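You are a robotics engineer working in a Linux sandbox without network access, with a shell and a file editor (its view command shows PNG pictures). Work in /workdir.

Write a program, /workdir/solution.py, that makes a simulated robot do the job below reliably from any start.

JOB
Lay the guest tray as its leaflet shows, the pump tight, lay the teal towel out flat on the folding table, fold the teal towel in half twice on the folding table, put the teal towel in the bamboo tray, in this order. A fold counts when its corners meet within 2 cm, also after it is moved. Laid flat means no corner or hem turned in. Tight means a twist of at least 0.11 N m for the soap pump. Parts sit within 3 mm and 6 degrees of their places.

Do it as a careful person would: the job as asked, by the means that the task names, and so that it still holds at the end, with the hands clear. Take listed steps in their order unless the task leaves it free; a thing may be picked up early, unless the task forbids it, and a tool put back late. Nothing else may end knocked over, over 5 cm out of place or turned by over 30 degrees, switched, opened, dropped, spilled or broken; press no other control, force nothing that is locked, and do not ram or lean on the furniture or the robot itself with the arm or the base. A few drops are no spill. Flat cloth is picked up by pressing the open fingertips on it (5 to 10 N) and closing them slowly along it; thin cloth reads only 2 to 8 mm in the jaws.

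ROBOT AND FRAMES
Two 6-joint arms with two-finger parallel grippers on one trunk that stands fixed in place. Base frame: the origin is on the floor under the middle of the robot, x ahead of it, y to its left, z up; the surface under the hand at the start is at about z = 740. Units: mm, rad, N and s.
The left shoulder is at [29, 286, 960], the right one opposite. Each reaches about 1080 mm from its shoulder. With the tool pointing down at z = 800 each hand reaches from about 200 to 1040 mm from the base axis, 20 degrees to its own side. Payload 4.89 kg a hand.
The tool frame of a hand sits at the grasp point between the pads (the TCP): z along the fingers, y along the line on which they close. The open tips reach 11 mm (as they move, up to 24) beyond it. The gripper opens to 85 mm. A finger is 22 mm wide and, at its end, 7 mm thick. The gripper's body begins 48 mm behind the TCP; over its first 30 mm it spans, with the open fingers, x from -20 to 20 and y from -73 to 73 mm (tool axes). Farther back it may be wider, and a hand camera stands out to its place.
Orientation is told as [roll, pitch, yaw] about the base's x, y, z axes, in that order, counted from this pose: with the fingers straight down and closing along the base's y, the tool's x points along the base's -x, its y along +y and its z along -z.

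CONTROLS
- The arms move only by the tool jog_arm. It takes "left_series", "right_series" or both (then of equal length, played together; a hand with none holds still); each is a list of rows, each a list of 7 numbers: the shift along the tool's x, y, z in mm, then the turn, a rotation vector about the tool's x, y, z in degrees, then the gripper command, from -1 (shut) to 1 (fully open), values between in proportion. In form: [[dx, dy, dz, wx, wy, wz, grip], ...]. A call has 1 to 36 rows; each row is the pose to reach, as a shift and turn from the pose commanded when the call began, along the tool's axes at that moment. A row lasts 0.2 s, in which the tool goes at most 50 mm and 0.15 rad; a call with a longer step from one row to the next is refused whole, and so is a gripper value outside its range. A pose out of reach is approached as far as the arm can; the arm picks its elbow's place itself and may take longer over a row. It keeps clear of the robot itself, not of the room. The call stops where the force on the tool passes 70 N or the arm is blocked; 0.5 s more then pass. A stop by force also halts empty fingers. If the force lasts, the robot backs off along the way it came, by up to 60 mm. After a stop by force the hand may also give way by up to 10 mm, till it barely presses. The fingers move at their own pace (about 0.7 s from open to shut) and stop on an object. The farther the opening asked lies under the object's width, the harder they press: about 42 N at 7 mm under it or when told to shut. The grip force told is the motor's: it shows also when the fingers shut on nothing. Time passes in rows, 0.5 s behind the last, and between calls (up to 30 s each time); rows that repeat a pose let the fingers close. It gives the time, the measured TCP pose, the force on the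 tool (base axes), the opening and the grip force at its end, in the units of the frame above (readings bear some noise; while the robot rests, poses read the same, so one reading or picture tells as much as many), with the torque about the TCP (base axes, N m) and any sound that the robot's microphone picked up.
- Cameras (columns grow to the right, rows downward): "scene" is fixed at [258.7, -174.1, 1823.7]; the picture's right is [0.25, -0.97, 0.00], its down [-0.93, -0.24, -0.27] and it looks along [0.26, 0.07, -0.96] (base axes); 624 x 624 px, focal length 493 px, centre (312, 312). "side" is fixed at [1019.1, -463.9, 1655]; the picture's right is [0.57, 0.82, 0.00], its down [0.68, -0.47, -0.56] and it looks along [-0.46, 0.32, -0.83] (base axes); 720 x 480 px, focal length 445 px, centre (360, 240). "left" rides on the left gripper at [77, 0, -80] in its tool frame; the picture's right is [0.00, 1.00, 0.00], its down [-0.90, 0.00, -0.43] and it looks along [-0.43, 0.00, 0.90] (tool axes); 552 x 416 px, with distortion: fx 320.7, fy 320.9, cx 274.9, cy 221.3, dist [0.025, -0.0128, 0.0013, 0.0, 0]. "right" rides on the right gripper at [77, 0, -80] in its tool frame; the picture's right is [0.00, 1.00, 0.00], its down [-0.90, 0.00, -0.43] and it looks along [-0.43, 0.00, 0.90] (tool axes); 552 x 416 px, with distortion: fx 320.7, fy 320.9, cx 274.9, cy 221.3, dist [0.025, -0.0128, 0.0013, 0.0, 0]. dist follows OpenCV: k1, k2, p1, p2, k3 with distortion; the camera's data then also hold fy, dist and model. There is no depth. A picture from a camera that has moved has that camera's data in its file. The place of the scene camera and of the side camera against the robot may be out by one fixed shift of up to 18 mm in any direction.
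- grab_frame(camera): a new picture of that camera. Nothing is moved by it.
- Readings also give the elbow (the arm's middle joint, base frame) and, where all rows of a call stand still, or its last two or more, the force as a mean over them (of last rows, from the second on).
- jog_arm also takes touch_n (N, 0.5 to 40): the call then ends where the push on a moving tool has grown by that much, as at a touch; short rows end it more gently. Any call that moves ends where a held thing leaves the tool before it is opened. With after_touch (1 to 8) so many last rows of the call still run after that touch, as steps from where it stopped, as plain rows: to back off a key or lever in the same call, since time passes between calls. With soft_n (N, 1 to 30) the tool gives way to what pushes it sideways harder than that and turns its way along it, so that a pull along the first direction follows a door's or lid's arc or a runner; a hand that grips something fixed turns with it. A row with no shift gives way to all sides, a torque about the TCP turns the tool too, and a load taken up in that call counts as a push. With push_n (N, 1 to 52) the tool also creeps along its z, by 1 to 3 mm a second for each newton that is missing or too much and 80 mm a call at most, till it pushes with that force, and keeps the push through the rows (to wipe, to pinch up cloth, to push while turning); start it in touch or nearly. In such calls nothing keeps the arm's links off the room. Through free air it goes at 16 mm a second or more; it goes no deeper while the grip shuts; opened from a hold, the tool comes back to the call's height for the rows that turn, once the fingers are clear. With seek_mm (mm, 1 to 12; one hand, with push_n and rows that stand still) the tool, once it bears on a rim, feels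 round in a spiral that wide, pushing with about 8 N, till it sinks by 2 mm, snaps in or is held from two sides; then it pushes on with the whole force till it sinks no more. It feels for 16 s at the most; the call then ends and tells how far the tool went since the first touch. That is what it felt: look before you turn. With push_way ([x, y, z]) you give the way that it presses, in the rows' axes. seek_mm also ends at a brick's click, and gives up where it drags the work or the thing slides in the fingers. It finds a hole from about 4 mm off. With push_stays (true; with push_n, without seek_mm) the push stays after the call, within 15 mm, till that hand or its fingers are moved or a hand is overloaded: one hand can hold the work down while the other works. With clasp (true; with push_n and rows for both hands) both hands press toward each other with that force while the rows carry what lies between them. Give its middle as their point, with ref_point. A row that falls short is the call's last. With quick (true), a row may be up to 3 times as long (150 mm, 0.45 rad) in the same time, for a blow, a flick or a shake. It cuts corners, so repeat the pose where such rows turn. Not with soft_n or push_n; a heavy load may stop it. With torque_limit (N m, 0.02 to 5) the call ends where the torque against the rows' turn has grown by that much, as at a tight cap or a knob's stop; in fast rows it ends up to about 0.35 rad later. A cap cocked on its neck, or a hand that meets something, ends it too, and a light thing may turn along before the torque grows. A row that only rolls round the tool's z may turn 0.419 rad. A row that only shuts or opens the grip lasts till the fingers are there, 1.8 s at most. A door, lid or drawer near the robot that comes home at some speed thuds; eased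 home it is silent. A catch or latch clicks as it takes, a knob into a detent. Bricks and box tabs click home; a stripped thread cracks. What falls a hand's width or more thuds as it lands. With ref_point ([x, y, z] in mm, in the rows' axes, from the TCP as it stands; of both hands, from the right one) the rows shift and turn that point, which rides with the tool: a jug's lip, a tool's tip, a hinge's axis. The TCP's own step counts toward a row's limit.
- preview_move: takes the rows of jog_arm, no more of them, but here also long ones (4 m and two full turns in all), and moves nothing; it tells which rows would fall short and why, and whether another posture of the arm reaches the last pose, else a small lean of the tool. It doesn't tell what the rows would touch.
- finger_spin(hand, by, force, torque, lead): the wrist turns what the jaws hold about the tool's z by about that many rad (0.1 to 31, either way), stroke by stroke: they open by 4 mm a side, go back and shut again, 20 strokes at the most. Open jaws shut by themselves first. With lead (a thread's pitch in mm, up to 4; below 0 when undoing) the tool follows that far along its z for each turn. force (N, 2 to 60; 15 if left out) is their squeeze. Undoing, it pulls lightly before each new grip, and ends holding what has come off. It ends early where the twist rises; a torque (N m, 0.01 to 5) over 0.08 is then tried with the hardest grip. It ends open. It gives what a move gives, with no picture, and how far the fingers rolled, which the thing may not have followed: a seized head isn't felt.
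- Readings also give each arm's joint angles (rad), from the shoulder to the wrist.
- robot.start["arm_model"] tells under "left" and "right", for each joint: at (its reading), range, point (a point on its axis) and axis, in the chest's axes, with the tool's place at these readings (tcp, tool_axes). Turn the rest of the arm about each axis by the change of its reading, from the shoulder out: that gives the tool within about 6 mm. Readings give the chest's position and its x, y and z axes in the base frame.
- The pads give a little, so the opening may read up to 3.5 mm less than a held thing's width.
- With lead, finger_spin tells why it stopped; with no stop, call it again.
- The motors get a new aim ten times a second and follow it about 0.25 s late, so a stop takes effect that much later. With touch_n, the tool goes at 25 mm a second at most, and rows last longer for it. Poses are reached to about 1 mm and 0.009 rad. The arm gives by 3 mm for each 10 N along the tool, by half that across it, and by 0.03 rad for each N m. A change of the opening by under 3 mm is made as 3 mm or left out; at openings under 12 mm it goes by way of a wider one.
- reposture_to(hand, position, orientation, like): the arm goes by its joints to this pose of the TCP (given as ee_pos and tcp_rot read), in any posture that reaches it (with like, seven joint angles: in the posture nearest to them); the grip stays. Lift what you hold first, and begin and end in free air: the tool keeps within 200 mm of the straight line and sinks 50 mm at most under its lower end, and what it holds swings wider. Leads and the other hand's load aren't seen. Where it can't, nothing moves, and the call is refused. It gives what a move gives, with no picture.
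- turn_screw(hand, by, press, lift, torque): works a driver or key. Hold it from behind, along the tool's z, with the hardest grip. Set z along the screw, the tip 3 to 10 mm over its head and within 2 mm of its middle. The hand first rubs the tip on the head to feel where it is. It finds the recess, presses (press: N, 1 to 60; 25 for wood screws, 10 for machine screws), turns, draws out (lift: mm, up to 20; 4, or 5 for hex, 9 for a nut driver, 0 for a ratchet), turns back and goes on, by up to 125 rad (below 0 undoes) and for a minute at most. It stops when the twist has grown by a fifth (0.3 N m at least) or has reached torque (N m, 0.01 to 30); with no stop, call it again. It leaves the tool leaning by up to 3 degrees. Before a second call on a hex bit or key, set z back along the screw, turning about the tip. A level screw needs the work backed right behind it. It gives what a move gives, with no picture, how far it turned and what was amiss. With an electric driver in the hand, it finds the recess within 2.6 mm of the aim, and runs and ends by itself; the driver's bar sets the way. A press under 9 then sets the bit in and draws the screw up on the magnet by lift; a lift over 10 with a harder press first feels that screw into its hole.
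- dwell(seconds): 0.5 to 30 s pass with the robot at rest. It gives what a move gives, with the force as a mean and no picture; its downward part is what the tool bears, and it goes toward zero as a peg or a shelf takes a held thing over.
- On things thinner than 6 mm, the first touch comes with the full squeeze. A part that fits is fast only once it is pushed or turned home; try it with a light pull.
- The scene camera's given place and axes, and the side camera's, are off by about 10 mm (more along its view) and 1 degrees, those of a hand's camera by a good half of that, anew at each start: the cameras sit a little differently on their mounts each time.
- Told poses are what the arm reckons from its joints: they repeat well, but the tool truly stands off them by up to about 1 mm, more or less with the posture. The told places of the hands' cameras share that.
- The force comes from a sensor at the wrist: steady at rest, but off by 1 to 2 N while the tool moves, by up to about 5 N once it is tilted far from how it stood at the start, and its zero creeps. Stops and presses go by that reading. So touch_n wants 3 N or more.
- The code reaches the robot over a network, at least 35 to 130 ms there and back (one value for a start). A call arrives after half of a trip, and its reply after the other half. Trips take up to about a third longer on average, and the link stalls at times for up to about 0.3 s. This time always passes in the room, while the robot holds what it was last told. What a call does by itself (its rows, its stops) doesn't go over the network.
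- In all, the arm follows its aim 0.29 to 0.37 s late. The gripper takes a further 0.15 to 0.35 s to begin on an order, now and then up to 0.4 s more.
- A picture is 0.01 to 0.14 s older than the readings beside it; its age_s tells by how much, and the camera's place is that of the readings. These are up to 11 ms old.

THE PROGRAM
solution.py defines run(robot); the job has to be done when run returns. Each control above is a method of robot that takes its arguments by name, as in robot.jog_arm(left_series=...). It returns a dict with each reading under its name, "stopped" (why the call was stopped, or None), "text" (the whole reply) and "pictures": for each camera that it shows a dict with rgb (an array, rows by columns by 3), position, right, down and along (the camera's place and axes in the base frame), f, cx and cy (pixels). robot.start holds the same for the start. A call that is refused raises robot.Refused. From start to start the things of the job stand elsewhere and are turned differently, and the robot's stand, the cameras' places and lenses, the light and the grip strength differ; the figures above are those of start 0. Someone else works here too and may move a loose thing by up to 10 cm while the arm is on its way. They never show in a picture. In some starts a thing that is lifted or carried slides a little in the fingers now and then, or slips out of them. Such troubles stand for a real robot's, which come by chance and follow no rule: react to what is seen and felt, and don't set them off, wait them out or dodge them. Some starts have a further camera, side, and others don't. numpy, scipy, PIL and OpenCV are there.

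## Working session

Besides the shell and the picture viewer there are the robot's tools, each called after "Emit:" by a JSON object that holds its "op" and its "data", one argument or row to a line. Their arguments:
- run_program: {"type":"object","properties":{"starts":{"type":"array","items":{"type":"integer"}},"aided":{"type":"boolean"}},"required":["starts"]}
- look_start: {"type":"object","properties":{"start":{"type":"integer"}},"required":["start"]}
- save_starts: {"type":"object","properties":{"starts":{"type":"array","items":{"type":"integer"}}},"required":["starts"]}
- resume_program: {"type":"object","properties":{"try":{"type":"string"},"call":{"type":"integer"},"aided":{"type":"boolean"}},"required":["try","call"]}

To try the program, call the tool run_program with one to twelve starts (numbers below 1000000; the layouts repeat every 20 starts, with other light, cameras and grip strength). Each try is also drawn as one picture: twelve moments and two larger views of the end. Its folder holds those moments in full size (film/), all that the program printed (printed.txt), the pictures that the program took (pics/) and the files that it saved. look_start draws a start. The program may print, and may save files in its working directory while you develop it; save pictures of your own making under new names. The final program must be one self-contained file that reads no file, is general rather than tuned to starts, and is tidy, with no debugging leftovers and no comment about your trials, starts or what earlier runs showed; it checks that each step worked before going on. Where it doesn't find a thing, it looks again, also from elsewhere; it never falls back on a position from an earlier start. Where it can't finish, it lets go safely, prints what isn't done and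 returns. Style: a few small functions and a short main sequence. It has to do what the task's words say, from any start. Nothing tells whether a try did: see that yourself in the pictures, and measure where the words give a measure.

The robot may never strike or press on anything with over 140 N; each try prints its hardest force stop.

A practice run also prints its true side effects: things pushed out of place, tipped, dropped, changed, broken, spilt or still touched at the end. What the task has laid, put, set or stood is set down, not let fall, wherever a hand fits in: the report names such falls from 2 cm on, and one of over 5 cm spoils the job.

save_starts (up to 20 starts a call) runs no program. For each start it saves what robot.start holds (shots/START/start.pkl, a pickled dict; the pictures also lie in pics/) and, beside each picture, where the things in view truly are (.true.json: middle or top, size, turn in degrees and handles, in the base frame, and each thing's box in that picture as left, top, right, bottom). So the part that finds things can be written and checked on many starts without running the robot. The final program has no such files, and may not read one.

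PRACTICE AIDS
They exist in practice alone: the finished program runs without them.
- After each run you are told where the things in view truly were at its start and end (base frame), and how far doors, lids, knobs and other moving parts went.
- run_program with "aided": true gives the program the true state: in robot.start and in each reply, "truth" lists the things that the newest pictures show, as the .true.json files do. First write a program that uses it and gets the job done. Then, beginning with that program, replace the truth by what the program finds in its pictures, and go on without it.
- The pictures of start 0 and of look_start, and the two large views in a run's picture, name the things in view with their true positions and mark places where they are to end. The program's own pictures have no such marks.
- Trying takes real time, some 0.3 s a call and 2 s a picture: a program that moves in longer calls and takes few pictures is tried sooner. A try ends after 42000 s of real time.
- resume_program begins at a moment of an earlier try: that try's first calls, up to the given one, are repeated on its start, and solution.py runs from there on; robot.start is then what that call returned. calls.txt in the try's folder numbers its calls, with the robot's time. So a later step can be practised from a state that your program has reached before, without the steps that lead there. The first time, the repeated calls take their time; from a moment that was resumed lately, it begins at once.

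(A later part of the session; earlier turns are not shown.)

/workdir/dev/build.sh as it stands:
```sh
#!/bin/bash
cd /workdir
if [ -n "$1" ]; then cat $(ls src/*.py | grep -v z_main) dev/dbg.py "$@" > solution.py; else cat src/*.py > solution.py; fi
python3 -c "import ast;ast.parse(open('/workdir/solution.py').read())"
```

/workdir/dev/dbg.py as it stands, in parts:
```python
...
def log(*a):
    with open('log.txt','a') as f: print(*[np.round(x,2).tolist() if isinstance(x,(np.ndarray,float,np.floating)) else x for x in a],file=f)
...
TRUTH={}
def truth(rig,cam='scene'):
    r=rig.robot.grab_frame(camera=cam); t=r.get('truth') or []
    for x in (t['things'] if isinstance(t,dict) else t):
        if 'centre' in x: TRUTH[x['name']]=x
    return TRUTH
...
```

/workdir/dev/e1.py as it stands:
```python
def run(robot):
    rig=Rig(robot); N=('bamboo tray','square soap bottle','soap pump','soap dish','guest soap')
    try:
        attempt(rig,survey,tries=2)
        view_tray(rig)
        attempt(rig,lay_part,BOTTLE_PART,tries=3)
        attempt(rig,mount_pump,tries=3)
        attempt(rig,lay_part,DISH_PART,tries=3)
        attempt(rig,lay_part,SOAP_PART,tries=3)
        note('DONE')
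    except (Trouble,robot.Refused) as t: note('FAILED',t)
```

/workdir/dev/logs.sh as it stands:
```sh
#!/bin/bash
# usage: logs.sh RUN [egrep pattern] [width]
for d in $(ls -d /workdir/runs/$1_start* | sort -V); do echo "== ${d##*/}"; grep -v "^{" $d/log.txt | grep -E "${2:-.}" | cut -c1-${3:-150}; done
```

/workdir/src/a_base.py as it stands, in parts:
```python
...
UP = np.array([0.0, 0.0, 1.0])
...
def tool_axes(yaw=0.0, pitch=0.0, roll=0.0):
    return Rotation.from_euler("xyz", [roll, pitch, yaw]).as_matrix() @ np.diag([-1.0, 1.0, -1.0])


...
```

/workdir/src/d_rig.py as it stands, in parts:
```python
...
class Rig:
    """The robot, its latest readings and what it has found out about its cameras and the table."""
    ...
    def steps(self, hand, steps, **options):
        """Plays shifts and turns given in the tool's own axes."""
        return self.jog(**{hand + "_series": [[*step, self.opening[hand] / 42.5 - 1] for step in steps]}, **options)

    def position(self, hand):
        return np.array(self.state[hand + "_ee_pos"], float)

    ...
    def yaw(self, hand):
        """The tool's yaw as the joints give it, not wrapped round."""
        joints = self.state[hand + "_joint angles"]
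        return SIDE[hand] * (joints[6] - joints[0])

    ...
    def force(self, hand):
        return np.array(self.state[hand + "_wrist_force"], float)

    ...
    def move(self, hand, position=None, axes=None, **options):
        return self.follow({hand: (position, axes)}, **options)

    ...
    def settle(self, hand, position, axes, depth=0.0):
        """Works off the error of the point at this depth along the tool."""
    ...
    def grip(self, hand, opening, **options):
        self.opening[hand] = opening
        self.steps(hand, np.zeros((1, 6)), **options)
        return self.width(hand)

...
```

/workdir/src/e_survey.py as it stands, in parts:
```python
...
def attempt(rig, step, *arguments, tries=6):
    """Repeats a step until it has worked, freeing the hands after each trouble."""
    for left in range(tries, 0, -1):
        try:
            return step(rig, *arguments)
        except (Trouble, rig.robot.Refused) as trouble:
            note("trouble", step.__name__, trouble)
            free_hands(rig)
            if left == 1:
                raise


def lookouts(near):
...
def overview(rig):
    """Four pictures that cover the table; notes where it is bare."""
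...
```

```bash
cd /workdir; python3 - <<'E'
p='/workdir/src/e_survey.py'; s=open(p).read()
s=s.replace('''            if left == 1:
                raise
''','''            if left == 1:
                raise
            overview(rig)
''')
open(p,'w').write(s)
E
dev/build.sh dev/e1.py
```

```text
(no output)
```

Emit:
{"op": "run_program", "data": {
  "starts": [21,23,25,29,30,32,33,34,35,36,37,24],
  "aided": true
}}

```text
start 21: the program ran to its end; ended at 293 s after 176 calls; force stops 0; side effects: none; picture: runs/016_start21/film.png
truly, at the start (base frame, mm): bamboo tray middle [641.0, -248.0, 750.0], turned -90.0 degrees; square soap bottle middle [674.0, 443.0, 788.0], turned -90.0 degrees; soap dish middle [589.0, 408.0, 757.0], turned -90.0 degrees; guest soap middle [512.0, 407.0, 755.0], turned -90.0 degrees; soap pump middle [465.0, 342.0, 769.0], turned 43.0 degrees; teal towel middle [681.0, 30.0, 764.0], its own corners [[700.0, 43.0, 743.0], [793.0, 69.0, 751.0], [671.0, -39.0, 763.0], [541.0, 83.0, 743.0]], 23% lying open; folding table top [840.0, -180.0, 740.0], turned -90.0 degrees; bamboo tray top [595.0, -248.0, 745.0], turned -90.0 degrees; soap things tray middle [594.0, 408.0, 773.0], turned -90.0 degrees
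truly, at the end (base frame, mm): bamboo tray middle [641.0, -248.0, 750.0], turned -90.0 degrees; square soap bottle middle [667.0, 172.0, 762.0], turned -141.0 degrees; soap dish middle [589.0, 408.0, 757.0], turned -90.0 degrees; guest soap middle [512.0, 407.0, 755.0], turned -90.0 degrees; soap pump middle [465.0, 342.0, 769.0], turned 43.0 degrees; teal towel middle [681.0, 30.0, 764.0], its own corners [[700.0, 43.0, 743.0], [793.0, 69.0, 751.0], [671.0, -39.0, 763.0], [541.0, 83.0, 743.0]], 23% lying open; folding table top [840.0, -180.0, 740.0], turned -90.0 degrees; bamboo tray top [595.0, -248.0, 745.0], turned -90.0 degrees

start 23: the program ran to its end; ended at 654 s after 301 calls; force stops 0; side effects: none; picture: runs/016_start23/film.png
truly, at the start (base frame, mm): bamboo tray middle [552.0, -538.0, 750.0], turned -103.0 degrees; square soap bottle middle [579.0, 249.0, 788.0], turned -88.0 degrees; soap dish middle [495.0, 211.0, 757.0], turned -88.0 degrees; guest soap middle [418.0, 209.0, 755.0], turned -88.0 degrees; soap pump middle [561.0, 100.0, 751.0], turned -106.0 degrees; teal towel middle [532.0, -57.0, 761.0], its own corners [[549.0, -54.0, 743.0], [646.0, -55.0, 751.0], [513.0, -12.0, 774.0], [406.0, 32.0, 743.0]], 25% lying open; folding table top [740.0, -380.0, 740.0], turned -90.0 degrees; bamboo tray top [507.0, -527.0, 745.0], turned -103.0 degrees; soap things tray middle [500.0, 212.0, 773.0], turned -88.0 degrees; guest tray leaflet middle [938.0, -193.0, 873.0], turned -93.0 degrees
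truly, at the end (base frame, mm): bamboo tray middle [551.0, -535.0, 750.0], turned -105.0 degrees; square soap bottle middle [673.0, -505.0, 789.0], turned -103.0 degrees; soap dish middle [647.0, -603.0, 758.0], turned -104.0 degrees; guest soap middle [649.0, -603.0, 778.0], turned -104.0 degrees; soap pump middle [681.0, -507.0, 821.0], turned 71.0 degrees; teal towel middle [532.0, -57.0, 761.0], its own corners [[549.0, -54.0, 743.0], [646.0, -55.0, 751.0], [513.0, -12.0, 774.0], [406.0, 32.0, 743.0]], 25% lying open; folding table top [740.0, -380.0, 740.0], turned -90.0 degrees; bamboo tray top [506.0, -523.0, 745.0], turned -105.0 degrees; yellow t-shirt middle [783.0, -951.0, 772.0], its own corners (two of the hem, then the upper outer ends) [[704.0, -955.0, 741.0], [776.0, -947.0, 741.0], [832.0, -1050.0, 741.0], [728.0, -874.0, 741.0]], the middle of its top edge [867.0, -974.0, 745.0], 21% lying open

start 25: the program ran to its end; ended at 538 s after 260 calls; force stops 0; side effects: none; picture: runs/016_start25/film.png
truly, at the start (base frame, mm): bamboo tray middle [512.0, -409.0, 750.0], turned -72.0 degrees; square soap bottle middle [516.0, 247.0, 788.0], turned -89.0 degrees; soap dish middle [432.0, 211.0, 757.0], turned -89.0 degrees; guest soap middle [355.0, 209.0, 755.0], turned -89.0 degrees; soap pump middle [440.0, 295.0, 752.0], turned -165.0 degrees; teal towel middle [503.0, -156.0, 763.0], its own corners [[525.0, -144.0, 743.0], [618.0, -119.0, 754.0], [506.0, -240.0, 768.0], [369.0, -94.0, 743.0]], 24% lying open; folding table top [690.0, -380.0, 740.0], turned -90.0 degrees; bamboo tray top [469.0, -423.0, 745.0], turned -72.0 degrees; soap things tray middle [437.0, 211.0, 773.0], turned -89.0 degrees; guest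 tray leaflet middle [879.0, -168.0, 873.0], turned -81.0 degrees
truly, at the end (base frame, mm): bamboo tray middle [506.0, -412.0, 750.0], turned -73.0 degrees; square soap bottle middle [594.0, -322.0, 789.0], turned -73.0 degrees; soap dish middle [591.0, 20.0, 753.0], turned -71.0 degrees; guest soap middle [355.0, 209.0, 755.0], turned -89.0 degrees; soap pump middle [586.0, -322.0, 819.0], turned -85.0 degrees; teal towel middle [503.0, -156.0, 763.0], its own corners [[525.0, -144.0, 743.0], [618.0, -119.0, 754.0], [506.0, -240.0, 768.0], [369.0, -94.0, 743.0]], 24% lying open; folding table top [690.0, -380.0, 740.0], turned -90.0 degrees; bamboo tray top [462.0, -425.0, 745.0], turned -73.0 degrees; soap things tray middle [437.0, 211.0, 773.0], turned -89.0 degrees; guest tray leaflet middle [879.0, -168.0, 873.0], turned -81.0 degrees

start 29: the program ran to its end; ended at 389 s after 180 calls; force stops 1, the hardest at 70 N; side effects: none; picture: runs/016_start29/film.png
truly, at the start (base frame, mm): bamboo tray middle [488.0, -331.0, 750.0], turned -79.0 degrees; square soap bottle middle [525.0, 402.0, 788.0], turned -93.0 degrees; soap dish middle [439.0, 372.0, 757.0], turned -93.0 degrees; guest soap middle [362.0, 375.0, 755.0], turned -93.0 degrees; soap pump middle [496.0, 294.0, 771.0], turned -126.0 degrees; teal towel middle [495.0, 67.0, 762.0], its own corners [[514.0, 72.0, 743.0], [614.0, 75.0, 754.0], [448.0, 101.0, 784.0], [375.0, 160.0, 743.0]], 23% lying open; folding table top [690.0, -230.0, 740.0], turned -90.0 degrees; bamboo tray top [443.0, -339.0, 745.0], turned -79.0 degrees; soap things tray middle [444.0, 371.0, 773.0], turned -93.0 degrees
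truly, at the end (base frame, mm): bamboo tray middle [488.0, -331.0, 750.0], turned -79.0 degrees; square soap bottle middle [585.0, -251.0, 789.0], turned -80.0 degrees; soap dish middle [434.0, 373.0, 757.0], turned -93.0 degrees; guest soap middle [357.0, 377.0, 755.0], turned -93.0 degrees; soap pump middle [441.0, -126.0, 758.0], turned -31.0 degrees; teal towel middle [495.0, 67.0, 762.0], its own corners [[514.0, 72.0, 743.0], [614.0, 75.0, 754.0], [448.0, 101.0, 784.0], [375.0, 160.0, 743.0]], 23% lying open; folding table top [690.0, -230.0, 740.0], turned -90.0 degrees; bamboo tray top [443.0, -339.0, 745.0], turned -79.0 degrees

start 30: the program ran to its end; ended at 1111 s after 581 calls; force stops 0; side effects: none; picture: runs/016_start30/film.png
truly, at the start (base frame, mm): bamboo tray middle [568.0, -358.0, 750.0], turned -83.0 degrees; square soap bottle middle [572.0, 416.0, 788.0], turned -91.0 degrees; soap dish middle [486.0, 383.0, 757.0], turned -91.0 degrees; guest soap middle [409.0, 384.0, 755.0], turned -91.0 degrees; soap pump middle [358.0, 326.0, 768.0], turned 60.0 degrees; teal towel middle [575.0, 21.0, 761.0], its own corners [[593.0, 26.0, 743.0], [689.0, 51.0, 754.0], [540.0, 47.0, 778.0], [436.0, 93.0, 743.0]], 25% lying open; folding table top [740.0, -230.0, 740.0], turned -90.0 degrees; bamboo tray top [522.0, -363.0, 745.0], turned -83.0 degrees; soap things tray middle [491.0, 382.0, 773.0], turned -91.0 degrees; guest tray leaflet middle [925.0, -31.0, 873.0], turned -100.0 degrees
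truly, at the end (base frame, mm): bamboo tray middle [568.0, -357.0, 750.0], turned -83.0 degrees; square soap bottle middle [670.0, -284.0, 789.0], turned -81.0 degrees; soap dish middle [683.0, -386.0, 758.0], turned -83.0 degrees; guest soap middle [401.0, 394.0, 763.0], turned -131.0 degrees; soap pump middle [662.0, -288.0, 818.0], turned -66.0 degrees; teal towel middle [575.0, 21.0, 761.0], its own corners [[593.0, 26.0, 743.0], [689.0, 51.0, 754.0], [540.0, 47.0, 778.0], [436.0, 93.0, 743.0]], 25% lying open; folding table top [740.0, -230.0, 740.0], turned -90.0 degrees; bamboo tray top [522.0, -363.0, 745.0], turned -83.0 degrees

start 32: the program ran to its end; ended at 539 s after 268 calls; force stops 0; side effects: none; picture: runs/016_start32/film.png
truly, at the start (base frame, mm): bamboo tray middle [610.0, -301.0, 750.0], turned -66.0 degrees; square soap bottle middle [617.0, 405.0, 788.0], turned -87.0 degrees; soap dish middle [534.0, 365.0, 757.0], turned -87.0 degrees; guest soap middle [457.0, 361.0, 755.0], turned -87.0 degrees; soap pump middle [612.0, 335.0, 801.0], turned -87.0 degrees; teal towel middle [653.0, 56.0, 761.0], its own corners [[669.0, 63.0, 743.0], [767.0, 71.0, 753.0], [628.0, 90.0, 776.0], [525.0, 145.0, 743.0]], 25% lying open; folding table top [790.0, -230.0, 740.0], turned -90.0 degrees; bamboo tray top [568.0, -320.0, 745.0], turned -66.0 degrees; soap things tray middle [539.0, 366.0, 773.0], turned -87.0 degrees
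truly, at the end (base frame, mm): bamboo tray middle [599.0, -297.0, 750.0], turned -72.0 degrees; square soap bottle middle [686.0, -207.0, 789.0], turned -73.0 degrees; soap dish middle [530.0, -64.0, 753.0], turned -67.0 degrees; guest soap middle [457.0, 361.0, 755.0], turned -87.0 degrees; soap pump middle [680.0, -213.0, 818.0], turned -48.0 degrees; teal towel middle [653.0, 56.0, 761.0], its own corners [[669.0, 63.0, 743.0], [767.0, 71.0, 753.0], [628.0, 90.0, 776.0], [525.0, 145.0, 743.0]], 25% lying open; folding table top [790.0, -230.0, 740.0], turned -90.0 degrees; bamboo tray top [555.0, -311.0, 745.0], turned -72.0 degrees

start 33: the program ran to its end; ended at 586 s after 282 calls; force stops 0; side effects: none; picture: runs/016_start33/film.png
truly, at the start (base frame, mm): bamboo tray middle [632.0, -351.0, 750.0], turned -93.0 degrees; square soap bottle middle [685.0, 298.0, 788.0], turned -89.0 degrees; soap dish middle [601.0, 261.0, 757.0], turned -89.0 degrees; guest soap middle [524.0, 260.0, 755.0], turned -89.0 degrees; soap pump middle [448.0, 303.0, 751.0], turned 173.0 degrees; teal towel middle [662.0, -31.0, 762.0], its own corners [[682.0, -26.0, 743.0], [782.0, -23.0, 752.0], [614.0, 7.0, 788.0], [544.0, 60.0, 743.0]], 24% lying open; folding table top [840.0, -330.0, 740.0], turned -90.0 degrees; bamboo tray top [586.0, -349.0, 745.0], turned -93.0 degrees; soap things tray middle [606.0, 262.0, 773.0], turned -89.0 degrees
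truly, at the end (base frame, mm): bamboo tray middle [633.0, -352.0, 750.0], turned -93.0 degrees; square soap bottle middle [748.0, -298.0, 789.0], turned -92.0 degrees; soap dish middle [741.0, -400.0, 758.0], turned -94.0 degrees; guest soap middle [742.0, -400.0, 778.0], turned -93.0 degrees; soap pump middle [740.0, -294.0, 818.0], turned -121.0 degrees; teal towel middle [662.0, -31.0, 762.0], its own corners [[682.0, -26.0, 743.0], [782.0, -23.0, 752.0], [614.0, 7.0, 788.0], [544.0, 60.0, 743.0]], 24% lying open; folding table top [840.0, -330.0, 740.0], turned -90.0 degrees; bamboo tray top [587.0, -349.0, 745.0], turned -93.0 degrees; guest tray leaflet middle [1021.0, -127.0, 873.0], turned -91.0 degrees

start 34: the program ran to its end; ended at 597 s after 279 calls; force stops 0; side effects: none; picture: runs/016_start34/film.png
truly, at the start (base frame, mm): bamboo tray middle [565.0, -374.0, 750.0], turned -109.0 degrees; square soap bottle middle [586.0, 375.0, 788.0], turned -89.0 degrees; soap dish middle [501.0, 339.0, 757.0], turned -89.0 degrees; guest soap middle [424.0, 338.0, 755.0], turned -89.0 degrees; soap pump middle [524.0, 271.0, 764.0], turned 84.0 degrees; teal towel middle [568.0, -29.0, 761.0], its own corners [[586.0, -24.0, 743.0], [686.0, -4.0, 754.0], [533.0, 1.0, 778.0], [428.0, 43.0, 743.0]], 24% lying open; folding table top [740.0, -280.0, 740.0], turned -90.0 degrees; bamboo tray top [522.0, -359.0, 745.0], turned -109.0 degrees; soap things tray middle [506.0, 339.0, 773.0], turned -89.0 degrees
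truly, at the end (base frame, mm): bamboo tray middle [565.0, -373.0, 750.0], turned -110.0 degrees; square soap bottle middle [690.0, -354.0, 789.0], turned -108.0 degrees; soap dish middle [655.0, -451.0, 758.0], turned -109.0 degrees; guest soap middle [655.0, -451.0, 778.0], turned -110.0 degrees; soap pump middle [685.0, -347.0, 818.0], turned -146.0 degrees; teal towel middle [568.0, -29.0, 761.0], its own corners [[586.0, -24.0, 743.0], [686.0, -4.0, 754.0], [533.0, 1.0, 778.0], [428.0, 43.0, 743.0]], 24% lying open; folding table top [740.0, -280.0, 740.0], turned -90.0 degrees; bamboo tray top [522.0, -358.0, 745.0], turned -110.0 degrees

start 35: the program ran to its end; ended at 699 s after 328 calls; force stops 0; side effects: none; picture: runs/016_start35/film.png
truly, at the start (base frame, mm): bamboo tray middle [566.0, -337.0, 750.0], turned -76.0 degrees; square soap bottle middle [570.0, 450.0, 788.0], turned -90.0 degrees; soap dish middle [484.0, 416.0, 757.0], turned -90.0 degrees; guest soap middle [407.0, 417.0, 755.0], turned -90.0 degrees; soap pump middle [561.0, 380.0, 801.0], turned -90.0 degrees; teal towel middle [579.0, 85.0, 761.0], its own corners [[599.0, 90.0, 742.0], [697.0, 115.0, 755.0], [534.0, 109.0, 779.0], [437.0, 151.0, 743.0]], 24% lying open; folding table top [740.0, -180.0, 740.0], turned -90.0 degrees; bamboo tray top [521.0, -348.0, 745.0], turned -76.0 degrees; soap things tray middle [489.0, 416.0, 773.0], turned -90.0 degrees
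truly, at the end (base frame, mm): bamboo tray middle [565.0, -337.0, 750.0], turned -76.0 degrees; square soap bottle middle [658.0, -252.0, 789.0], turned -74.0 degrees; soap dish middle [682.0, -351.0, 758.0], turned -76.0 degrees; guest soap middle [681.0, -350.0, 778.0], turned -77.0 degrees; soap pump middle [664.0, -258.0, 819.0], turned 42.0 degrees; teal towel middle [579.0, 85.0, 761.0], its own corners [[599.0, 90.0, 742.0], [697.0, 115.0, 755.0], [534.0, 109.0, 779.0], [437.0, 151.0, 743.0]], 24% lying open; folding table top [740.0, -180.0, 740.0], turned -90.0 degrees; bamboo tray top [520.0, -348.0, 745.0], turned -76.0 degrees; guest tray leaflet middle [905.0, 4.0, 873.0], turned -82.0 degrees; soap things tray middle [490.0, 415.0, 773.0], turned -91.0 degrees

start 36: the program ran to its end; ended at 506 s after 223 calls; force stops 0; side effects: none; picture: runs/016_start36/film.png
truly, at the start (base frame, mm): bamboo tray middle [517.0, -446.0, 750.0], turned -74.0 degrees; square soap bottle middle [520.0, 291.0, 788.0], turned -93.0 degrees; soap dish middle [434.0, 260.0, 757.0], turned -93.0 degrees; guest soap middle [357.0, 263.0, 755.0], turned -93.0 degrees; soap pump middle [367.0, 316.0, 770.0], turned -70.0 degrees; teal towel middle [491.0, 14.0, 761.0], its own corners [[510.0, 18.0, 742.0], [611.0, 30.0, 755.0], [455.0, 44.0, 780.0], [359.0, 92.0, 743.0]], 24% lying open; folding table top [690.0, -280.0, 740.0], turned -90.0 degrees; bamboo tray top [473.0, -459.0, 745.0], turned -74.0 degrees; guest tray leaflet middle [871.0, -71.0, 873.0], turned -89.0 degrees; soap things tray middle [439.0, 260.0, 773.0], turned -93.0 degrees
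truly, at the end (base frame, mm): bamboo tray middle [517.0, -446.0, 750.0], turned -74.0 degrees; square soap bottle middle [607.0, -358.0, 789.0], turned -73.0 degrees; soap dish middle [434.0, 260.0, 757.0], turned -93.0 degrees; guest soap middle [357.0, 263.0, 755.0], turned -93.0 degrees; soap pump middle [458.0, -211.0, 764.0], turned -141.0 degrees; teal towel middle [491.0, 14.0, 761.0], its own corners [[510.0, 18.0, 742.0], [611.0, 30.0, 755.0], [455.0, 44.0, 780.0], [359.0, 92.0, 743.0]], 24% lying open; folding table top [690.0, -280.0, 740.0], turned -90.0 degrees; bamboo tray top [473.0, -459.0, 745.0], turned -74.0 degrees

start 37: the program ran to its end; ended at 460 s after 229 calls; force stops 0; side effects: none; picture: runs/016_start37/film.png
truly, at the start (base frame, mm): bamboo tray middle [515.0, -355.0, 750.0], turned -99.0 degrees; square soap bottle middle [528.0, 334.0, 788.0], turned -100.0 degrees; soap dish middle [438.0, 313.0, 757.0], turned -100.0 degrees; guest soap middle [362.0, 326.0, 755.0], turned -100.0 degrees; soap pump middle [381.0, 243.0, 768.0], turned 128.0 degrees; teal towel middle [506.0, -14.0, 765.0], its own corners [[528.0, -1.0, 743.0], [625.0, 20.0, 755.0], [526.0, -94.0, 785.0], [372.0, 50.0, 743.0]], 23% lying open; folding table top [690.0, -280.0, 740.0], turned -90.0 degrees; bamboo tray top [470.0, -348.0, 745.0], turned -99.0 degrees; soap things tray middle [443.0, 312.0, 773.0], turned -100.0 degrees
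truly, at the end (base frame, mm): bamboo tray middle [518.0, -352.0, 750.0], turned -100.0 degrees; square soap bottle middle [638.0, -312.0, 789.0], turned -98.0 degrees; soap dish middle [621.0, -413.0, 758.0], turned -100.0 degrees; guest soap middle [621.0, -413.0, 778.0], turned -100.0 degrees; soap pump middle [639.0, -303.0, 818.0], turned 175.0 degrees; teal towel middle [506.0, -14.0, 765.0], its own corners [[528.0, -1.0, 743.0], [625.0, 20.0, 755.0], [526.0, -94.0, 785.0], [372.0, 50.0, 743.0]], 23% lying open; folding table top [690.0, -280.0, 740.0], turned -90.0 degrees; bamboo tray top [473.0, -344.0, 745.0], turned -100.0 degrees; guest tray leaflet middle [876.0, -79.0, 873.0], turned -97.0 degrees

start 24: the program ran to its end; ended at 412 s after 231 calls; force stops 0; side effects: none; picture: runs/016_start24/film.png
truly, at the start (base frame, mm): bamboo tray middle [552.0, -265.0, 750.0], turned -95.0 degrees; square soap bottle middle [580.0, 321.0, 788.0], turned -94.0 degrees; soap dish middle [493.0, 292.0, 757.0], turned -94.0 degrees; guest soap middle [416.0, 297.0, 755.0], turned -94.0 degrees; soap pump middle [390.0, 370.0, 764.0], turned -37.0 degrees; teal towel middle [578.0, 13.0, 764.0], its own corners [[597.0, 23.0, 743.0], [695.0, 42.0, 754.0], [600.0, -65.0, 788.0], [443.0, 81.0, 743.0]], 23% lying open; folding table top [740.0, -280.0, 740.0], turned -90.0 degrees; bamboo tray top [506.0, -261.0, 745.0], turned -95.0 degrees; soap things tray middle [498.0, 291.0, 773.0], turned -94.0 degrees; guest tray leaflet middle [872.0, -69.0, 873.0], turned -84.0 degrees
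truly, at the end (base frame, mm): bamboo tray middle [552.0, -264.0, 750.0], turned -95.0 degrees; square soap bottle middle [668.0, -215.0, 789.0], turned -93.0 degrees; soap dish middle [659.0, -316.0, 758.0], turned -95.0 degrees; guest soap middle [660.0, -317.0, 778.0], turned -95.0 degrees; soap pump middle [659.0, -214.0, 818.0], turned -92.0 degrees; teal towel middle [578.0, 13.0, 764.0], its own corners [[597.0, 23.0, 743.0], [695.0, 42.0, 754.0], [600.0, -65.0, 788.0], [443.0, 81.0, 743.0]], 23% lying open; folding table top [740.0, -280.0, 740.0], turned -90.0 degrees; bamboo tray top [506.0, -260.0, 745.0], turned -95.0 degrees; guest tray leaflet middle [872.0, -69.0, 873.0], turned -84.0 degrees
```

```bash
cd /workdir; dev/logs.sh 016 "trouble|FAILED|DONE|dropped|True$|on bottle|spout|inserted|seated|tube" 105 | sed 's/the commanded.*//' | grep -v "stroke.*False"
```

```text
== 016_start21
 116.9 trouble lay_part stopped in row 3 (right hand): the held thing left the tool; 
 203.4 trouble lay_part the bottle is not to be seen
 288.1 trouble lay_part the bottle is not to be seen
 292.8 FAILED the bottle is not to be seen
== 016_start23
  91.9 inserted bottle [-0.14, 0.09, 2.9]
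 110.0 seated bottle [0.68, -0.03, 1.45, -0.22] 0.87
 165.8 tube 27 False 14.18
 192.5 trouble mount_pump the right hand met the pump
 335.2 tube 27 False 16.93
 339.4 trouble mount_pump stopped in row 5 (left hand): the held thing left the tool; 
 396.5 tube 27 False 17.81
 432.1 spout -8.91 0.0
 457.2 dropped [-0.23, -0.21, 5.7] [-0.5, 0.2, 1.6]
 532.1 stroke 679.47 [-0.13, 0.09, -5.9] [-0.14, -0.19, -0.26] [-1.9, 1.0, 4.1] True
 545.8 on bottle [-0.22, -0.73, 27.27] 177.14 0.58
 576.6 inserted dish [0.06, -0.2, 16.7]
 602.8 seated dish [-1.0, -0.38, 1.26, 0.98] 1.0
 636.3 inserted soap [0.83, -0.04, 7.2]
 654.2 seated soap [1.28, 0.29, 1.49, 0.81] 0.78
 654.2 DONE
== 016_start24
  87.0 inserted bottle [0.21, 0.01, 1.2]
 108.1 seated bottle [0.53, 0.3, 0.78, 1.62] 0.78
 146.7 tube 27 False 17.35
 173.6 spout 0.43 -4.73
 200.6 dropped [-0.59, 0.55, -1.5] [-0.1, -0.7, 0.8]
 292.2 stroke 720.04 [0.11, -0.15, -5.0] [0.01, -0.05, -0.17] [-0.1, 0.9, 0.8] True
 306.0 on bottle [0.11, 0.23, 27.61] 4.58 0.54
 338.1 inserted dish [0.74, -0.4, 15.9]
 361.7 seated dish [-1.03, 0.6, 1.22, 0.89] 1.0
 394.2 inserted soap [0.18, -0.75, 1.7]
 411.8 seated soap [-0.03, -1.13, 1.65, 0.4] 0.83
 411.8 DONE
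== 016_start25
  83.4 inserted bottle [1.04, 0.53, 1.0]
 102.0 seated bottle [0.73, 0.46, 0.27, -0.86] 0.71
 152.3 tube 27 True 3.47
 157.9 tube 17 True 3.68
 163.3 tube 36 True 3.39
 168.0 tube 7 True -14.82
 173.4 tube 27 True 3.57
 203.2 spout 49.37 24.45
 220.3 dropped [0.09, -0.02, 8.8] [-0.6, -0.9, 0.3]
 311.8 stroke 737.63 [2.19, -0.92, -5.0] [0.13, -0.18, -0.01] [-1.2, 0.3, 0.8] True
 327.4 on bottle [-4.98, -2.41, 27.87] -10.7 0.6
 356.8 inserted dish [0.14, 0.43, 14.9]
 386.0 trouble lay_part the dish did not go into its place
 429.3 inserted dish [0.34, 0.33, 15.7]
 458.9 trouble lay_part the dish did not go into its place
 504.4 inserted dish [0.54, -0.47, 15.4]
 534.0 trouble lay_part the dish did not go into its place
 538.5 FAILED the dish did not go into its place
== 016_start29
  86.9 inserted bottle [0.27, -0.28, 3.2]
 108.8 seated bottle [-0.47, 0.55, 0.24, 0.45] 0.82
 175.4 tube 27 True 12.23
 179.5 trouble mount_pump stopped in row 6 (left hand): the held thing left the tool; 
 256.3 tube 27 True -34.37
 260.5 tube 17 True -28.86
 263.8 trouble mount_pump stopped in row 7 (left hand): the force on the tool passed its limit at 70 N (t
 339.4 tube 27 True -29.89
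 343.7 tube 17 True -26.09
 347.9 tube 36 True -33.78
 353.7 tube 7 True 16.82
 368.2 trouble mount_pump the arm does not get there
 389.4 FAILED the arm does not get there
== 016_start30
 124.5 inserted bottle [0.25, -0.13, 1.8]
 142.9 seated bottle [0.32, -0.79, 0.47, 0.58] 0.8
 183.8 tube 27 False 17.29
 188.0 trouble mount_pump stopped in row 5 (left hand): the held thing left the tool; 
 240.1 tube 27 False 12.31
 257.7 trouble mount_pump the arm does not get there
 411.5 tube 27 False 17.48
 437.6 spout 12.7 11.43
 461.6 dropped [0.19, 0.36, -1.6] [0.2, -0.6, -0.7]
 540.8 stroke 702.5 [0.49, 0.66, -5.6] [-0.03, 0.01, -0.22] [0.3, 0.0, 0.3] True
 555.2 on bottle [-0.13, 1.0, 27.76] 19.2 0.6
 628.9 inserted dish [0.47, 0.05, 1.1]
 647.8 seated dish [-0.29, -0.84, 0.98, -0.33] 1.0
 670.6 trouble lay_part stopped in row 3 (right hand): the held thing left the tool; 
 890.7 trouble lay_part the soap is not seen well enough to be gripped
1106.4 trouble lay_part the soap is not seen well enough to be gripped
1110.8 FAILED the soap is not seen well enough to be gripped
== 016_start32
  87.5 inserted bottle [0.96, -0.73, 18.1]
 128.8 seated bottle [-0.41, -0.41, 1.09, -1.35] 0.76
 188.2 dropped [-0.28, 0.72, 0.6] [-0.1, 0.7, 0.9]
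 275.1 stroke 714.65 [0.72, 0.22, -6.0] [-0.06, 0.02, -0.16] [0.8, 1.1, -0.2] True
 294.6 on bottle [-3.19, 0.88, 27.46] 21.74 0.6
 357.4 inserted dish [0.28, -0.58, 22.1]
 386.1 trouble lay_part the dish did not go into its place
 428.0 inserted dish [0.18, 0.42, 20.7]
 457.6 trouble lay_part the dish did not go into its place
 505.9 inserted dish [0.88, 0.42, 14.7]
 534.6 trouble lay_part the dish did not go into its place
 539.3 FAILED the dish did not go into its place
== 016_start33
 108.7 inserted bottle [0.92, -0.06, 1.8]
 126.1 seated bottle [0.98, 0.6, 1.54, 0.05] 0.81
 167.9 tube 27 False 15.42
 186.2 trouble mount_pump the arm does not get there
 338.8 tube 27 False 14.82
 363.8 spout 25.69 25.37
 387.0 dropped [0.01, -0.21, 4.2] [-0.9, 0.7, -0.2]
 463.1 stroke 753.44 [-0.39, 0.89, -5.3] [0.06, -0.02, -0.21] [-0.4, 0.0, -0.4] True
 475.8 on bottle [0.8, -0.58, 27.23] -27.72 0.61
 502.8 inserted dish [0.43, -0.08, 7.3]
 537.4 seated dish [-0.44, -0.1, 0.21, -0.08] 1.0
 568.2 inserted soap [-0.26, 0.06, 1.5]
 585.5 seated soap [-0.17, -0.03, 0.46, 0.57] 0.66
 585.5 DONE
== 016_start34
 122.2 inserted bottle [0.0, 0.08, -0.3]
 140.0 seated bottle [-0.29, -0.31, 0.5, 0.29] 0.68
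 191.2 tube 27 False 17.11
 220.4 trouble mount_pump the right hand did not get the collar
 288.9 tube 27 False 14.88
 314.5 spout 25.2 20.62
 339.8 dropped [0.12, 0.52, 1.1] [-0.4, 0.0, 2.1]
 422.5 stroke 756.88 [0.62, -0.28, -5.7] [-0.04, -0.08, -0.16] [0.5, 0.0, 0.9] True
 436.8 on bottle [-0.63, -1.58, 27.75] -39.56 0.53
 511.0 inserted dish [-0.18, -0.05, 8.1]
 546.5 seated dish [-0.53, -0.25, 0.18, 1.23] 0.99
 579.3 inserted soap [0.21, 0.07, -0.3]
 597.2 seated soap [-1.42, -0.68, 0.15, -0.22] 0.84
 597.2 DONE
== 016_start35
 114.9 inserted bottle [-0.36, 0.13, 1.7]
 133.6 seated bottle [-1.6, 0.01, 1.81, -0.18] 0.79
 244.4 tube 27 False 16.87
 263.9 trouble mount_pump the arm does not get there
 338.6 tube 27 False 16.76
 342.8 trouble mount_pump stopped in row 6 (left hand): the held thing left the tool; 
 402.8 tube 27 False 17.91
 431.7 spout 16.84 6.35
 454.4 dropped [0.1, -0.15, -0.8] [0.0, 1.2, 1.5]
 510.6 stroke 590.78 [1.1, 0.05, -4.8] [-0.1, -0.06, -0.24] [-0.1, 1.1, 1.3] True
 524.3 on bottle [-0.75, 1.67, 27.09] 117.8 0.52
 592.4 inserted dish [0.4, 0.16, 1.9]
 611.1 seated dish [-0.05, 0.58, 1.35, -0.14] 1.0
 679.7 inserted soap [0.07, 0.17, 4.9]
 698.4 seated soap [-2.16, 0.92, 1.73, -1.62] 0.82
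 698.4 DONE
== 016_start36
  82.4 inserted bottle [0.34, -0.56, -0.3]
 100.4 seated bottle [-0.41, -0.44, 1.05, -0.48] 0.77
 138.8 tube 27 True 3.8
 144.0 tube 17 True 6.43
 149.1 tube 36 True 1.44
 154.5 tube 7 False 16.86
 169.2 trouble mount_pump the arm does not get there
 384.1 tube 27 False 13.8
 397.7 trouble mount_pump the arm does not get there
 472.0 tube 27 False 16.92
 485.1 trouble mount_pump the arm does not get there
 506.0 FAILED the arm does not get there
== 016_start37
 114.3 inserted bottle [-0.09, -0.47, 14.8]
 150.4 seated bottle [-0.55, -0.4, 0.83, -0.18] 0.75
 203.1 tube 27 False 16.33
 231.2 spout 12.48 1.32
 254.0 dropped [-0.17, 0.18, 3.9] [0.2, 0.3, -0.2]
 345.3 stroke 796.7 [-0.77, -0.02, -5.4] [-0.07, -0.01, -0.16] [0.6, 0.1, 1.6] True
 359.0 on bottle [0.15, 0.08, 27.59] -90.07 0.52
 394.3 inserted dish [0.55, -0.04, 1.3]
 411.9 seated dish [0.54, -0.04, 0.61, -0.14] 0.99
 442.4 inserted soap [0.47, -0.07, 0.8]
 460.0 seated soap [0.72, -0.23, 0.94, -0.56] 0.83
 460.0 DONE
```

```bash
cd /workdir; for s in 23 25 35 37 33 24; do echo == $s; grep -A200 "dropped" runs/016_start$s/log.txt | grep -E "dropped|stroke|twist|pump \[" | sed 's/bottle \[/b[/; s/\.0//g' | cut -c1-120; done
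```

```text
== 23
 457.2 dropped [-0.23, -0.21, 5.7] [-0.5, 0.2, 1.6]
       pump [3, -0] yaw 128 tilt 4 [779, 876] b[673, -504, 789] [0.6, -0.1]
 460.2 stroke 89.84 [07, -01, 5.8] [-04, -03, 01] [-0.9, -1.1, 3.9] False
       pump [-0, -4] yaw 38 tilt 4 [779, 876] b[673, -503, 789] [0.9, -0.9]
 480.1 stroke 269.86 [-03, -0.51, -2.1] [07, -0.11, 01] [-2, -0.7, 3.7] False
       pump [1, 0] yaw -141 tilt 8 [775, 875] b[674, -502, 790] [-0.2, -2.4]
 500.5 stroke 449.43 [0.17, -0.11, -3.8] [-08, -05, 04] [-0.1, 0.5, 3] False
       pump [0, -1] yaw 44 tilt 0 [776, 870] b[674, -504, 789] [0, 0]
 515.4 stroke 629.45 [-0.13, 09, -5.5] [02, -0.1, 04] [-2.5, 0.5, 4.7] False
       pump [-0, 1] yaw -134 tilt 0 [774, 868] b[674, -504, 789] [-0.3, 0.2]
 528.6 twist 155.13 [-04, -08, -07] 01
 529.7 twist 148.14 [-0.17, -0.19, -09] 01
 530.9 twist 137.77 [04, -0.11, -07] 01
 532.1 twist 129.98 [-0.14, -0.19, -0.26] 01
 532.1 stroke 679.47 [-0.13, 09, -5.9] [-0.14, -0.19, -0.26] [-1.9, 1, 4.1] True
       pump [-0, -0] yaw 174 tilt 0 [774, 868] b[674, -504, 789] [-0.3, 0.2]
== 25
 220.3 dropped [09, -02, 8.8] [-0.6, -0.9, 0.3]
       pump [1, -0] yaw 2 tilt 6 [777, 877] b[599, -317, 789] [0.2, -0.5]
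 223.1 stroke 907 [-0.11, 0.38, 6.2] [0.14, 02, 01] [-1.3, -1.1, 5.5] False
       pump [1, 0] yaw -87 tilt 6 [775, 874] b[599, -318, 789] [0, 0.9]
 239.9 stroke 2704 [0.39, -0.12, -2.3] [0.12, -01, 02] [-1, -0.9, 4.4] False
       pump [-1, -0] yaw 94 tilt 0 [776, 870] b[600, -318, 789] [-0.5, 0.4]
 256 stroke 450.23 [0.69, -02, -4.5] [0.16, -02, 03] [-1.1, -1.5, 4.2] False
       pump [-0, 0] yaw -86 tilt 0 [774, 868] b[600, -318, 789] [-0.2, 0.5]
 275.6 stroke 629.68 [0.69, -0.12, -5.3] [07, -04, 03] [-1.3, -0.7, 4.5] False
       pump [1, -0] yaw 95 tilt 0 [773, 867] b[599, -318, 789] [0.8, 0.4]
 292.2 twist 154.33 [0.23, -0.1, -0.14] -02
 293.4 twist 142.3 [0.25, -09, -03] -02
 294.5 twist 131.18 [0.2, -0.11, 0] -02
 295.8 twist 113.59 [0.16, 04, -0.14] -02
 295.8 stroke 6969 [0.39, 0.18, -5.4] [0.16, 04, -0.14] [0.3, -1.2, -0.1] False
       pump [-0, 0] yaw 26 tilt 0 [772, 866] b[599, -318, 789] [0.5, 0.7]
 309.6 twist 156.34 [0.16, -02, -0.14] -0.28
 310.6 twist 148.26 [0.22, 0, -0.26] -0.28
 311.8 twist 138.46 [0.13, -0.18, -01] -0.28
 311.8 stroke 737.63 [2.19, -0.92, -5] [0.13, -0.18, -01] [-1.2, 0.3, 0.8] True
       pump [4, -0] yaw -12 tilt 8 [773, 873] b[600, -320, 792] [1.3, 1.6]
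== 35
 454.4 dropped [0.1, -0.15, -0.8] [0, 1.2, 1.5]
       pump [-1, 0] yaw -11 tilt 0 [777, 871] b[658, -252, 789] [-0.3, -0.4]
 457.2 stroke 90.13 [0.3, -0.15, -1.7] [-07, 0.12, 06] [-0.5, 0.2, 4.3] False
       pump [0, 1] yaw -100 tilt 0 [776, 870] b[658, -252, 789] [-0.1, -0.4]
 475.4 stroke 2709 [0.6, -0.25, -2.4] [-09, -0.15, 09] [1.1, -1.1, 3.6] False
       pump [1, -1] yaw 80 tilt 0 [775, 869] b[658, -251, 789] [0.2, -1.5]
 493 stroke 449.6 [0.4, 0.15, -4] [-08, -0.23, 07] [0.1, 0.8, 4.9] False
       pump [0, -0] yaw -101 tilt 0 [773, 868] b[658, -252, 789] [0, -0.1]
 509.1 twist 651 [-0.13, -05, 02] 03
 510.6 twist 38.82 [-0.1, -06, -0.24] 03
 510.6 stroke 590.78 [1.1, 05, -4.8] [-0.1, -06, -0.24] [-0.1, 1.1, 1.3] True
       pump [0, -1] yaw 116 tilt 0 [772, 866] b[658, -251, 789] [0.7, -1.2]
== 37
 254 dropped [-0.17, 0.18, 3.9] [0.2, 0.3, -0.2]
       pump [0, -1] yaw -5 tilt 6 [780, 878] b[636, -312, 789] [1, -0.8]
 256.9 stroke 90.3 [0.13, -02, 1.3] [-07, 05, 01] [-0.8, 0.4, 2.4] False
       pump [1, 1] yaw -96 tilt 5 [777, 875] b[637, -313, 789] [0.3, 0]
 271.3 stroke 270.38 [03, 0.28, -2.8] [03, 02, 03] [-1.3, 0.3, 4.5] False
       pump [0, 0] yaw 84 tilt 0 [776, 870] b[637, -313, 789] [0.2, 0.3]
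 291.9 stroke 4506 [0.23, 0.48, -3.9] [-06, 0.1, 02] [-0.1, 0.7, 5] False
       pump [1, -0] yaw -96 tilt 0 [774, 868] b[637, -313, 789] [0.4, 0.5]
 311.3 stroke 629.74 [-0.17, 0.88, -4.5] [-03, 0.17, 03] [-0.2, 0.6, 4.9] False
       pump [0, -1] yaw 85 tilt 0 [773, 867] b[637, -312, 789] [0, -0.1]
 327.9 twist 1606 [-04, 01, -06] 01
 329.3 twist 1358 [-04, -06, -0.11] 01
 330.8 twist 108.38 [-01, 03, -0.1] 01
 333.1 twist 59.45 [03, -09, -01] 01
 333.1 stroke 750.29 [-0.67, 0.78, -5.3] [03, -09, -01] [0.7, -0.2, 0] False
       pump [-0, -0] yaw -40 tilt 0 [772, 866] b[637, -312, 789] [-0.5, -0.2]
 344 twist 150.32 [-0.15, -0.11, -02] 02
 345.3 twist 133.59 [-07, -01, -0.16] 02
 345.3 stroke 796.7 [-0.77, -02, -5.4] [-07, -01, -0.16] [0.6, 0.1, 1.6] True
       pump [0, 1] yaw -87 tilt 0 [771, 865] b[638, -312, 789] [-1.6, -1]
== 33
 387 dropped [01, -0.21, 4.2] [-0.9, 0.7, -0.2]
       pump [0, -1] yaw 2 tilt 1 [780, 875] b[747, -298, 789] [0.2, -1.3]
 389.7 stroke 90.18 [01, -0.11, 0.2] [-0.11, 04, -01] [-3.2, 1, 6.7] False
       pump [-0, -0] yaw -86 tilt 0 [777, 871] b[747, -298, 789] [0.2, -1.2]
 408.5 stroke 2709 [-0.29, 0.19, -2.1] [-0.21, 0, -01] [-1.7, 0.7, 3.6] False
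       pump [0, -0] yaw 95 tilt 1 [775, 870] b[747, -299, 789] [-0.1, 0.1]
 425 stroke 449.66 [-0.29, 0.59, -3.9] [-07, -03, 0] [-1.5, 0.8, 3.5] False
       pump [0, 1] yaw -85 tilt 0 [774, 868] b[747, -299, 789] [-0.1, 0.5]
 441.6 stroke 629.28 [0.11, 0.19, -5.2] [-06, 07, 06] [-3.3, 2.8, 5.7] False
       pump [1, 0] yaw 96 tilt 0 [772, 867] b[747, -299, 789] [0.3, 0.1]
 457.7 twist 154.33 [0, -0.17, -04] -05
 460.8 twist 79.9 [-04, -0.12, -06] -05
 461.9 twist 69.93 [-04, -03, -0.1] -05
 463.1 twist 55.84 [06, -02, -0.21] -05
 463.1 stroke 753.44 [-0.39, 0.89, -5.3] [06, -02, -0.21] [-0.4, 0, -0.4] True
       pump [0, -0] yaw -29 tilt 0 [771, 865] b[747, -298, 789] [-0.2, -0.2]
== 24
 200.6 dropped [-0.59, 0.55, -1.5] [-0.1, -0.7, 0.8]
       pump [0, 0] yaw -1 tilt 0 [777, 871] b[667, -215, 789] [-0.4, 0.8]
 203.4 stroke 89.61 [01, 0.85, -2.4] [-09, -04, 02] [1.3, 1.3, 3.6] False
       pump [0, 1] yaw -88 tilt 0 [776, 871] b[667, -215, 789] [0.2, 1.1]
 222.8 stroke 269.63 [0.61, 0.35, -2.2] [0, -0.12, 04] [-0.3, 3.1, 3.6] False
       pump [1, -1] yaw 92 tilt 0 [775, 869] b[667, -215, 789] [0.8, 0.6]
 242.2 stroke 449.77 [0.11, 0.25, -3.2] [-0.1, -04, 02] [-2.1, 0.2, 4.9] False
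       pump [0, -0] yaw -88 tilt 0 [773, 868] b[667, -215, 789] [0.3, 0.5]
 254.4 twist 173.58 [-08, -01, -08] 01
 255.6 twist 162.93 [-08, -05, -07] 01
 256.7 twist 152.61 [-09, -02, -03] 01
 258.4 twist 122.7 [-06, -05, -03] 01
 258.4 stroke 5077 [-0.39, 0.15, -4.7] [-06, -05, -03] [-0.2, 0.2, 0.9] False
       pump [1, -0] yaw -144 tilt 0 [773, 867] b[667, -215, 789] [-0.2, 0.4]
 269 twist 64.66 [-0.14, 02, -01] 01
 270.4 twist 44.67 [-01, -04, -02] 01
 272 twist 23.18 [-07, -02, -02] 01
 273.4 twist 6.91 [-09, -01, -01] 01
 273.4 stroke 680.16 [0.41, 0.55, -4.8] [-09, -01, -01] [0.1, 0.5, 0.1] False
       pump [-1, -0] yaw 46 tilt 0 [771, 866] b[668, -215, 789] [-0.4, 0.8]
 289.9 twist 158.69 [-0.11, -05, -01] 01
 291 twist 149.29 [-05, 0, -0.12] 01
 292.2 twist 140.12 [01, -05, -0.17] 01
 292.2 stroke 7204 [0.11, -0.15, -5] [01, -05, -0.17] [-0.1, 0.9, 0.8] True
       pump [-1, -0] yaw 1 tilt 0 [771, 865] b[668, -215, 789] [-0.7, 0.1]
```

```bash
cd /workdir; grep -n -B2 -A2 " 454.4 s" runs/016_start35/calls.txt; cat > dev/e3.py <<'E'
def run(robot):
    rig=Rig(robot); h='right'; rig.opening[h]=0
    start=rig.position(h); y0=rig.yaw(h); turned=0
    rig.steps(h,np.zeros((3,6)),push_n=5)
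    for stroke in [90]+[180]*4:
        rig.steps(h,np.zeros((3,6))); rest=rig.state[h+'_ft_torque'][2]; out=[]
        for k in range(stroke//10):
            y=rig.yaw(h)
            rig.steps(h,[[0,0,10*3/360,0,0,10]]*3); turned+=np.degrees(y-rig.yaw(h))
            T=rig.state[h+'_ft_torque'][2]; out.append('%d:%.2f'%(turned,T))
            if T-rest<-0.2: break
        log('rest',rest,' '.join(out),rig.force(h)); truth(rig,h); t=TRUTH['soap pump']; log('   ',t['yaw'],t['tilt'],t['foot_top_z'],TRUTH['square soap bottle']['centre'],TRUTH['square soap bottle']['yaw'])
        rig.grip(h,85); p=start-UP*turned/120; a=tool_axes(rig.yaw(h)+np.pi)
        rig.move(h,p,a); rig.settle(h,p,a); rig.grip(h,0)
    log(rig.state['text'])
    r=robot.dwell(seconds=1); log(r['text'])
E
dev/build.sh dev/e3.py
```

```text
202-202 450.9 s jog_arm
203-203 452.7 s jog_arm
204:204 454.4 s jog_arm
205:205 454.4 s grab_frame
206-206 457.2 s jog_arm
207-207 457.3 s grab_frame
```

Emit:
{"op": "resume_program", "data": {
  "try": "016_start35",
  "call": 204,
  "aided": true
}}

```text
start 35: the program ran to its end; ended at 640 s after 119 calls; force stops 0; side effects: guest bottle is still touched; guest pump is still touched; picture: runs/017_start35/film.png
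truly, at the start (base frame, mm): bamboo tray middle [566.0, -337.0, 750.0], turned -76.0 degrees; square soap bottle middle [570.0, 450.0, 788.0], turned -90.0 degrees; soap dish middle [484.0, 416.0, 757.0], turned -90.0 degrees; guest soap middle [407.0, 417.0, 755.0], turned -90.0 degrees; soap pump middle [561.0, 380.0, 801.0], turned -90.0 degrees; teal towel middle [579.0, 85.0, 761.0], its own corners [[599.0, 90.0, 742.0], [697.0, 115.0, 755.0], [534.0, 109.0, 779.0], [437.0, 151.0, 743.0]], 24% lying open; folding table top [740.0, -180.0, 740.0], turned -90.0 degrees; bamboo tray top [521.0, -348.0, 745.0], turned -76.0 degrees; soap things tray middle [489.0, 416.0, 773.0], turned -90.0 degrees
truly, at the end (base frame, mm): bamboo tray middle [545.0, -307.0, 750.0], turned -91.0 degrees; square soap bottle middle [657.0, -249.0, 789.0], turned -93.0 degrees; soap dish middle [484.0, 415.0, 757.0], turned -91.0 degrees; guest soap middle [407.0, 416.0, 755.0], turned -91.0 degrees; soap pump middle [649.0, -247.0, 818.0], turned -104.0 degrees; teal towel middle [579.0, 85.0, 761.0], its own corners [[599.0, 90.0, 742.0], [697.0, 115.0, 755.0], [534.0, 109.0, 779.0], [437.0, 151.0, 743.0]], 24% lying open; folding table top [740.0, -180.0, 740.0], turned -90.0 degrees; bamboo tray top [499.0, -306.0, 745.0], turned -91.0 degrees; guest tray leaflet middle [905.0, 4.0, 873.0], turned -82.0 degrees; soap things tray middle [490.0, 415.0, 773.0], turned -91.0 degrees
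```

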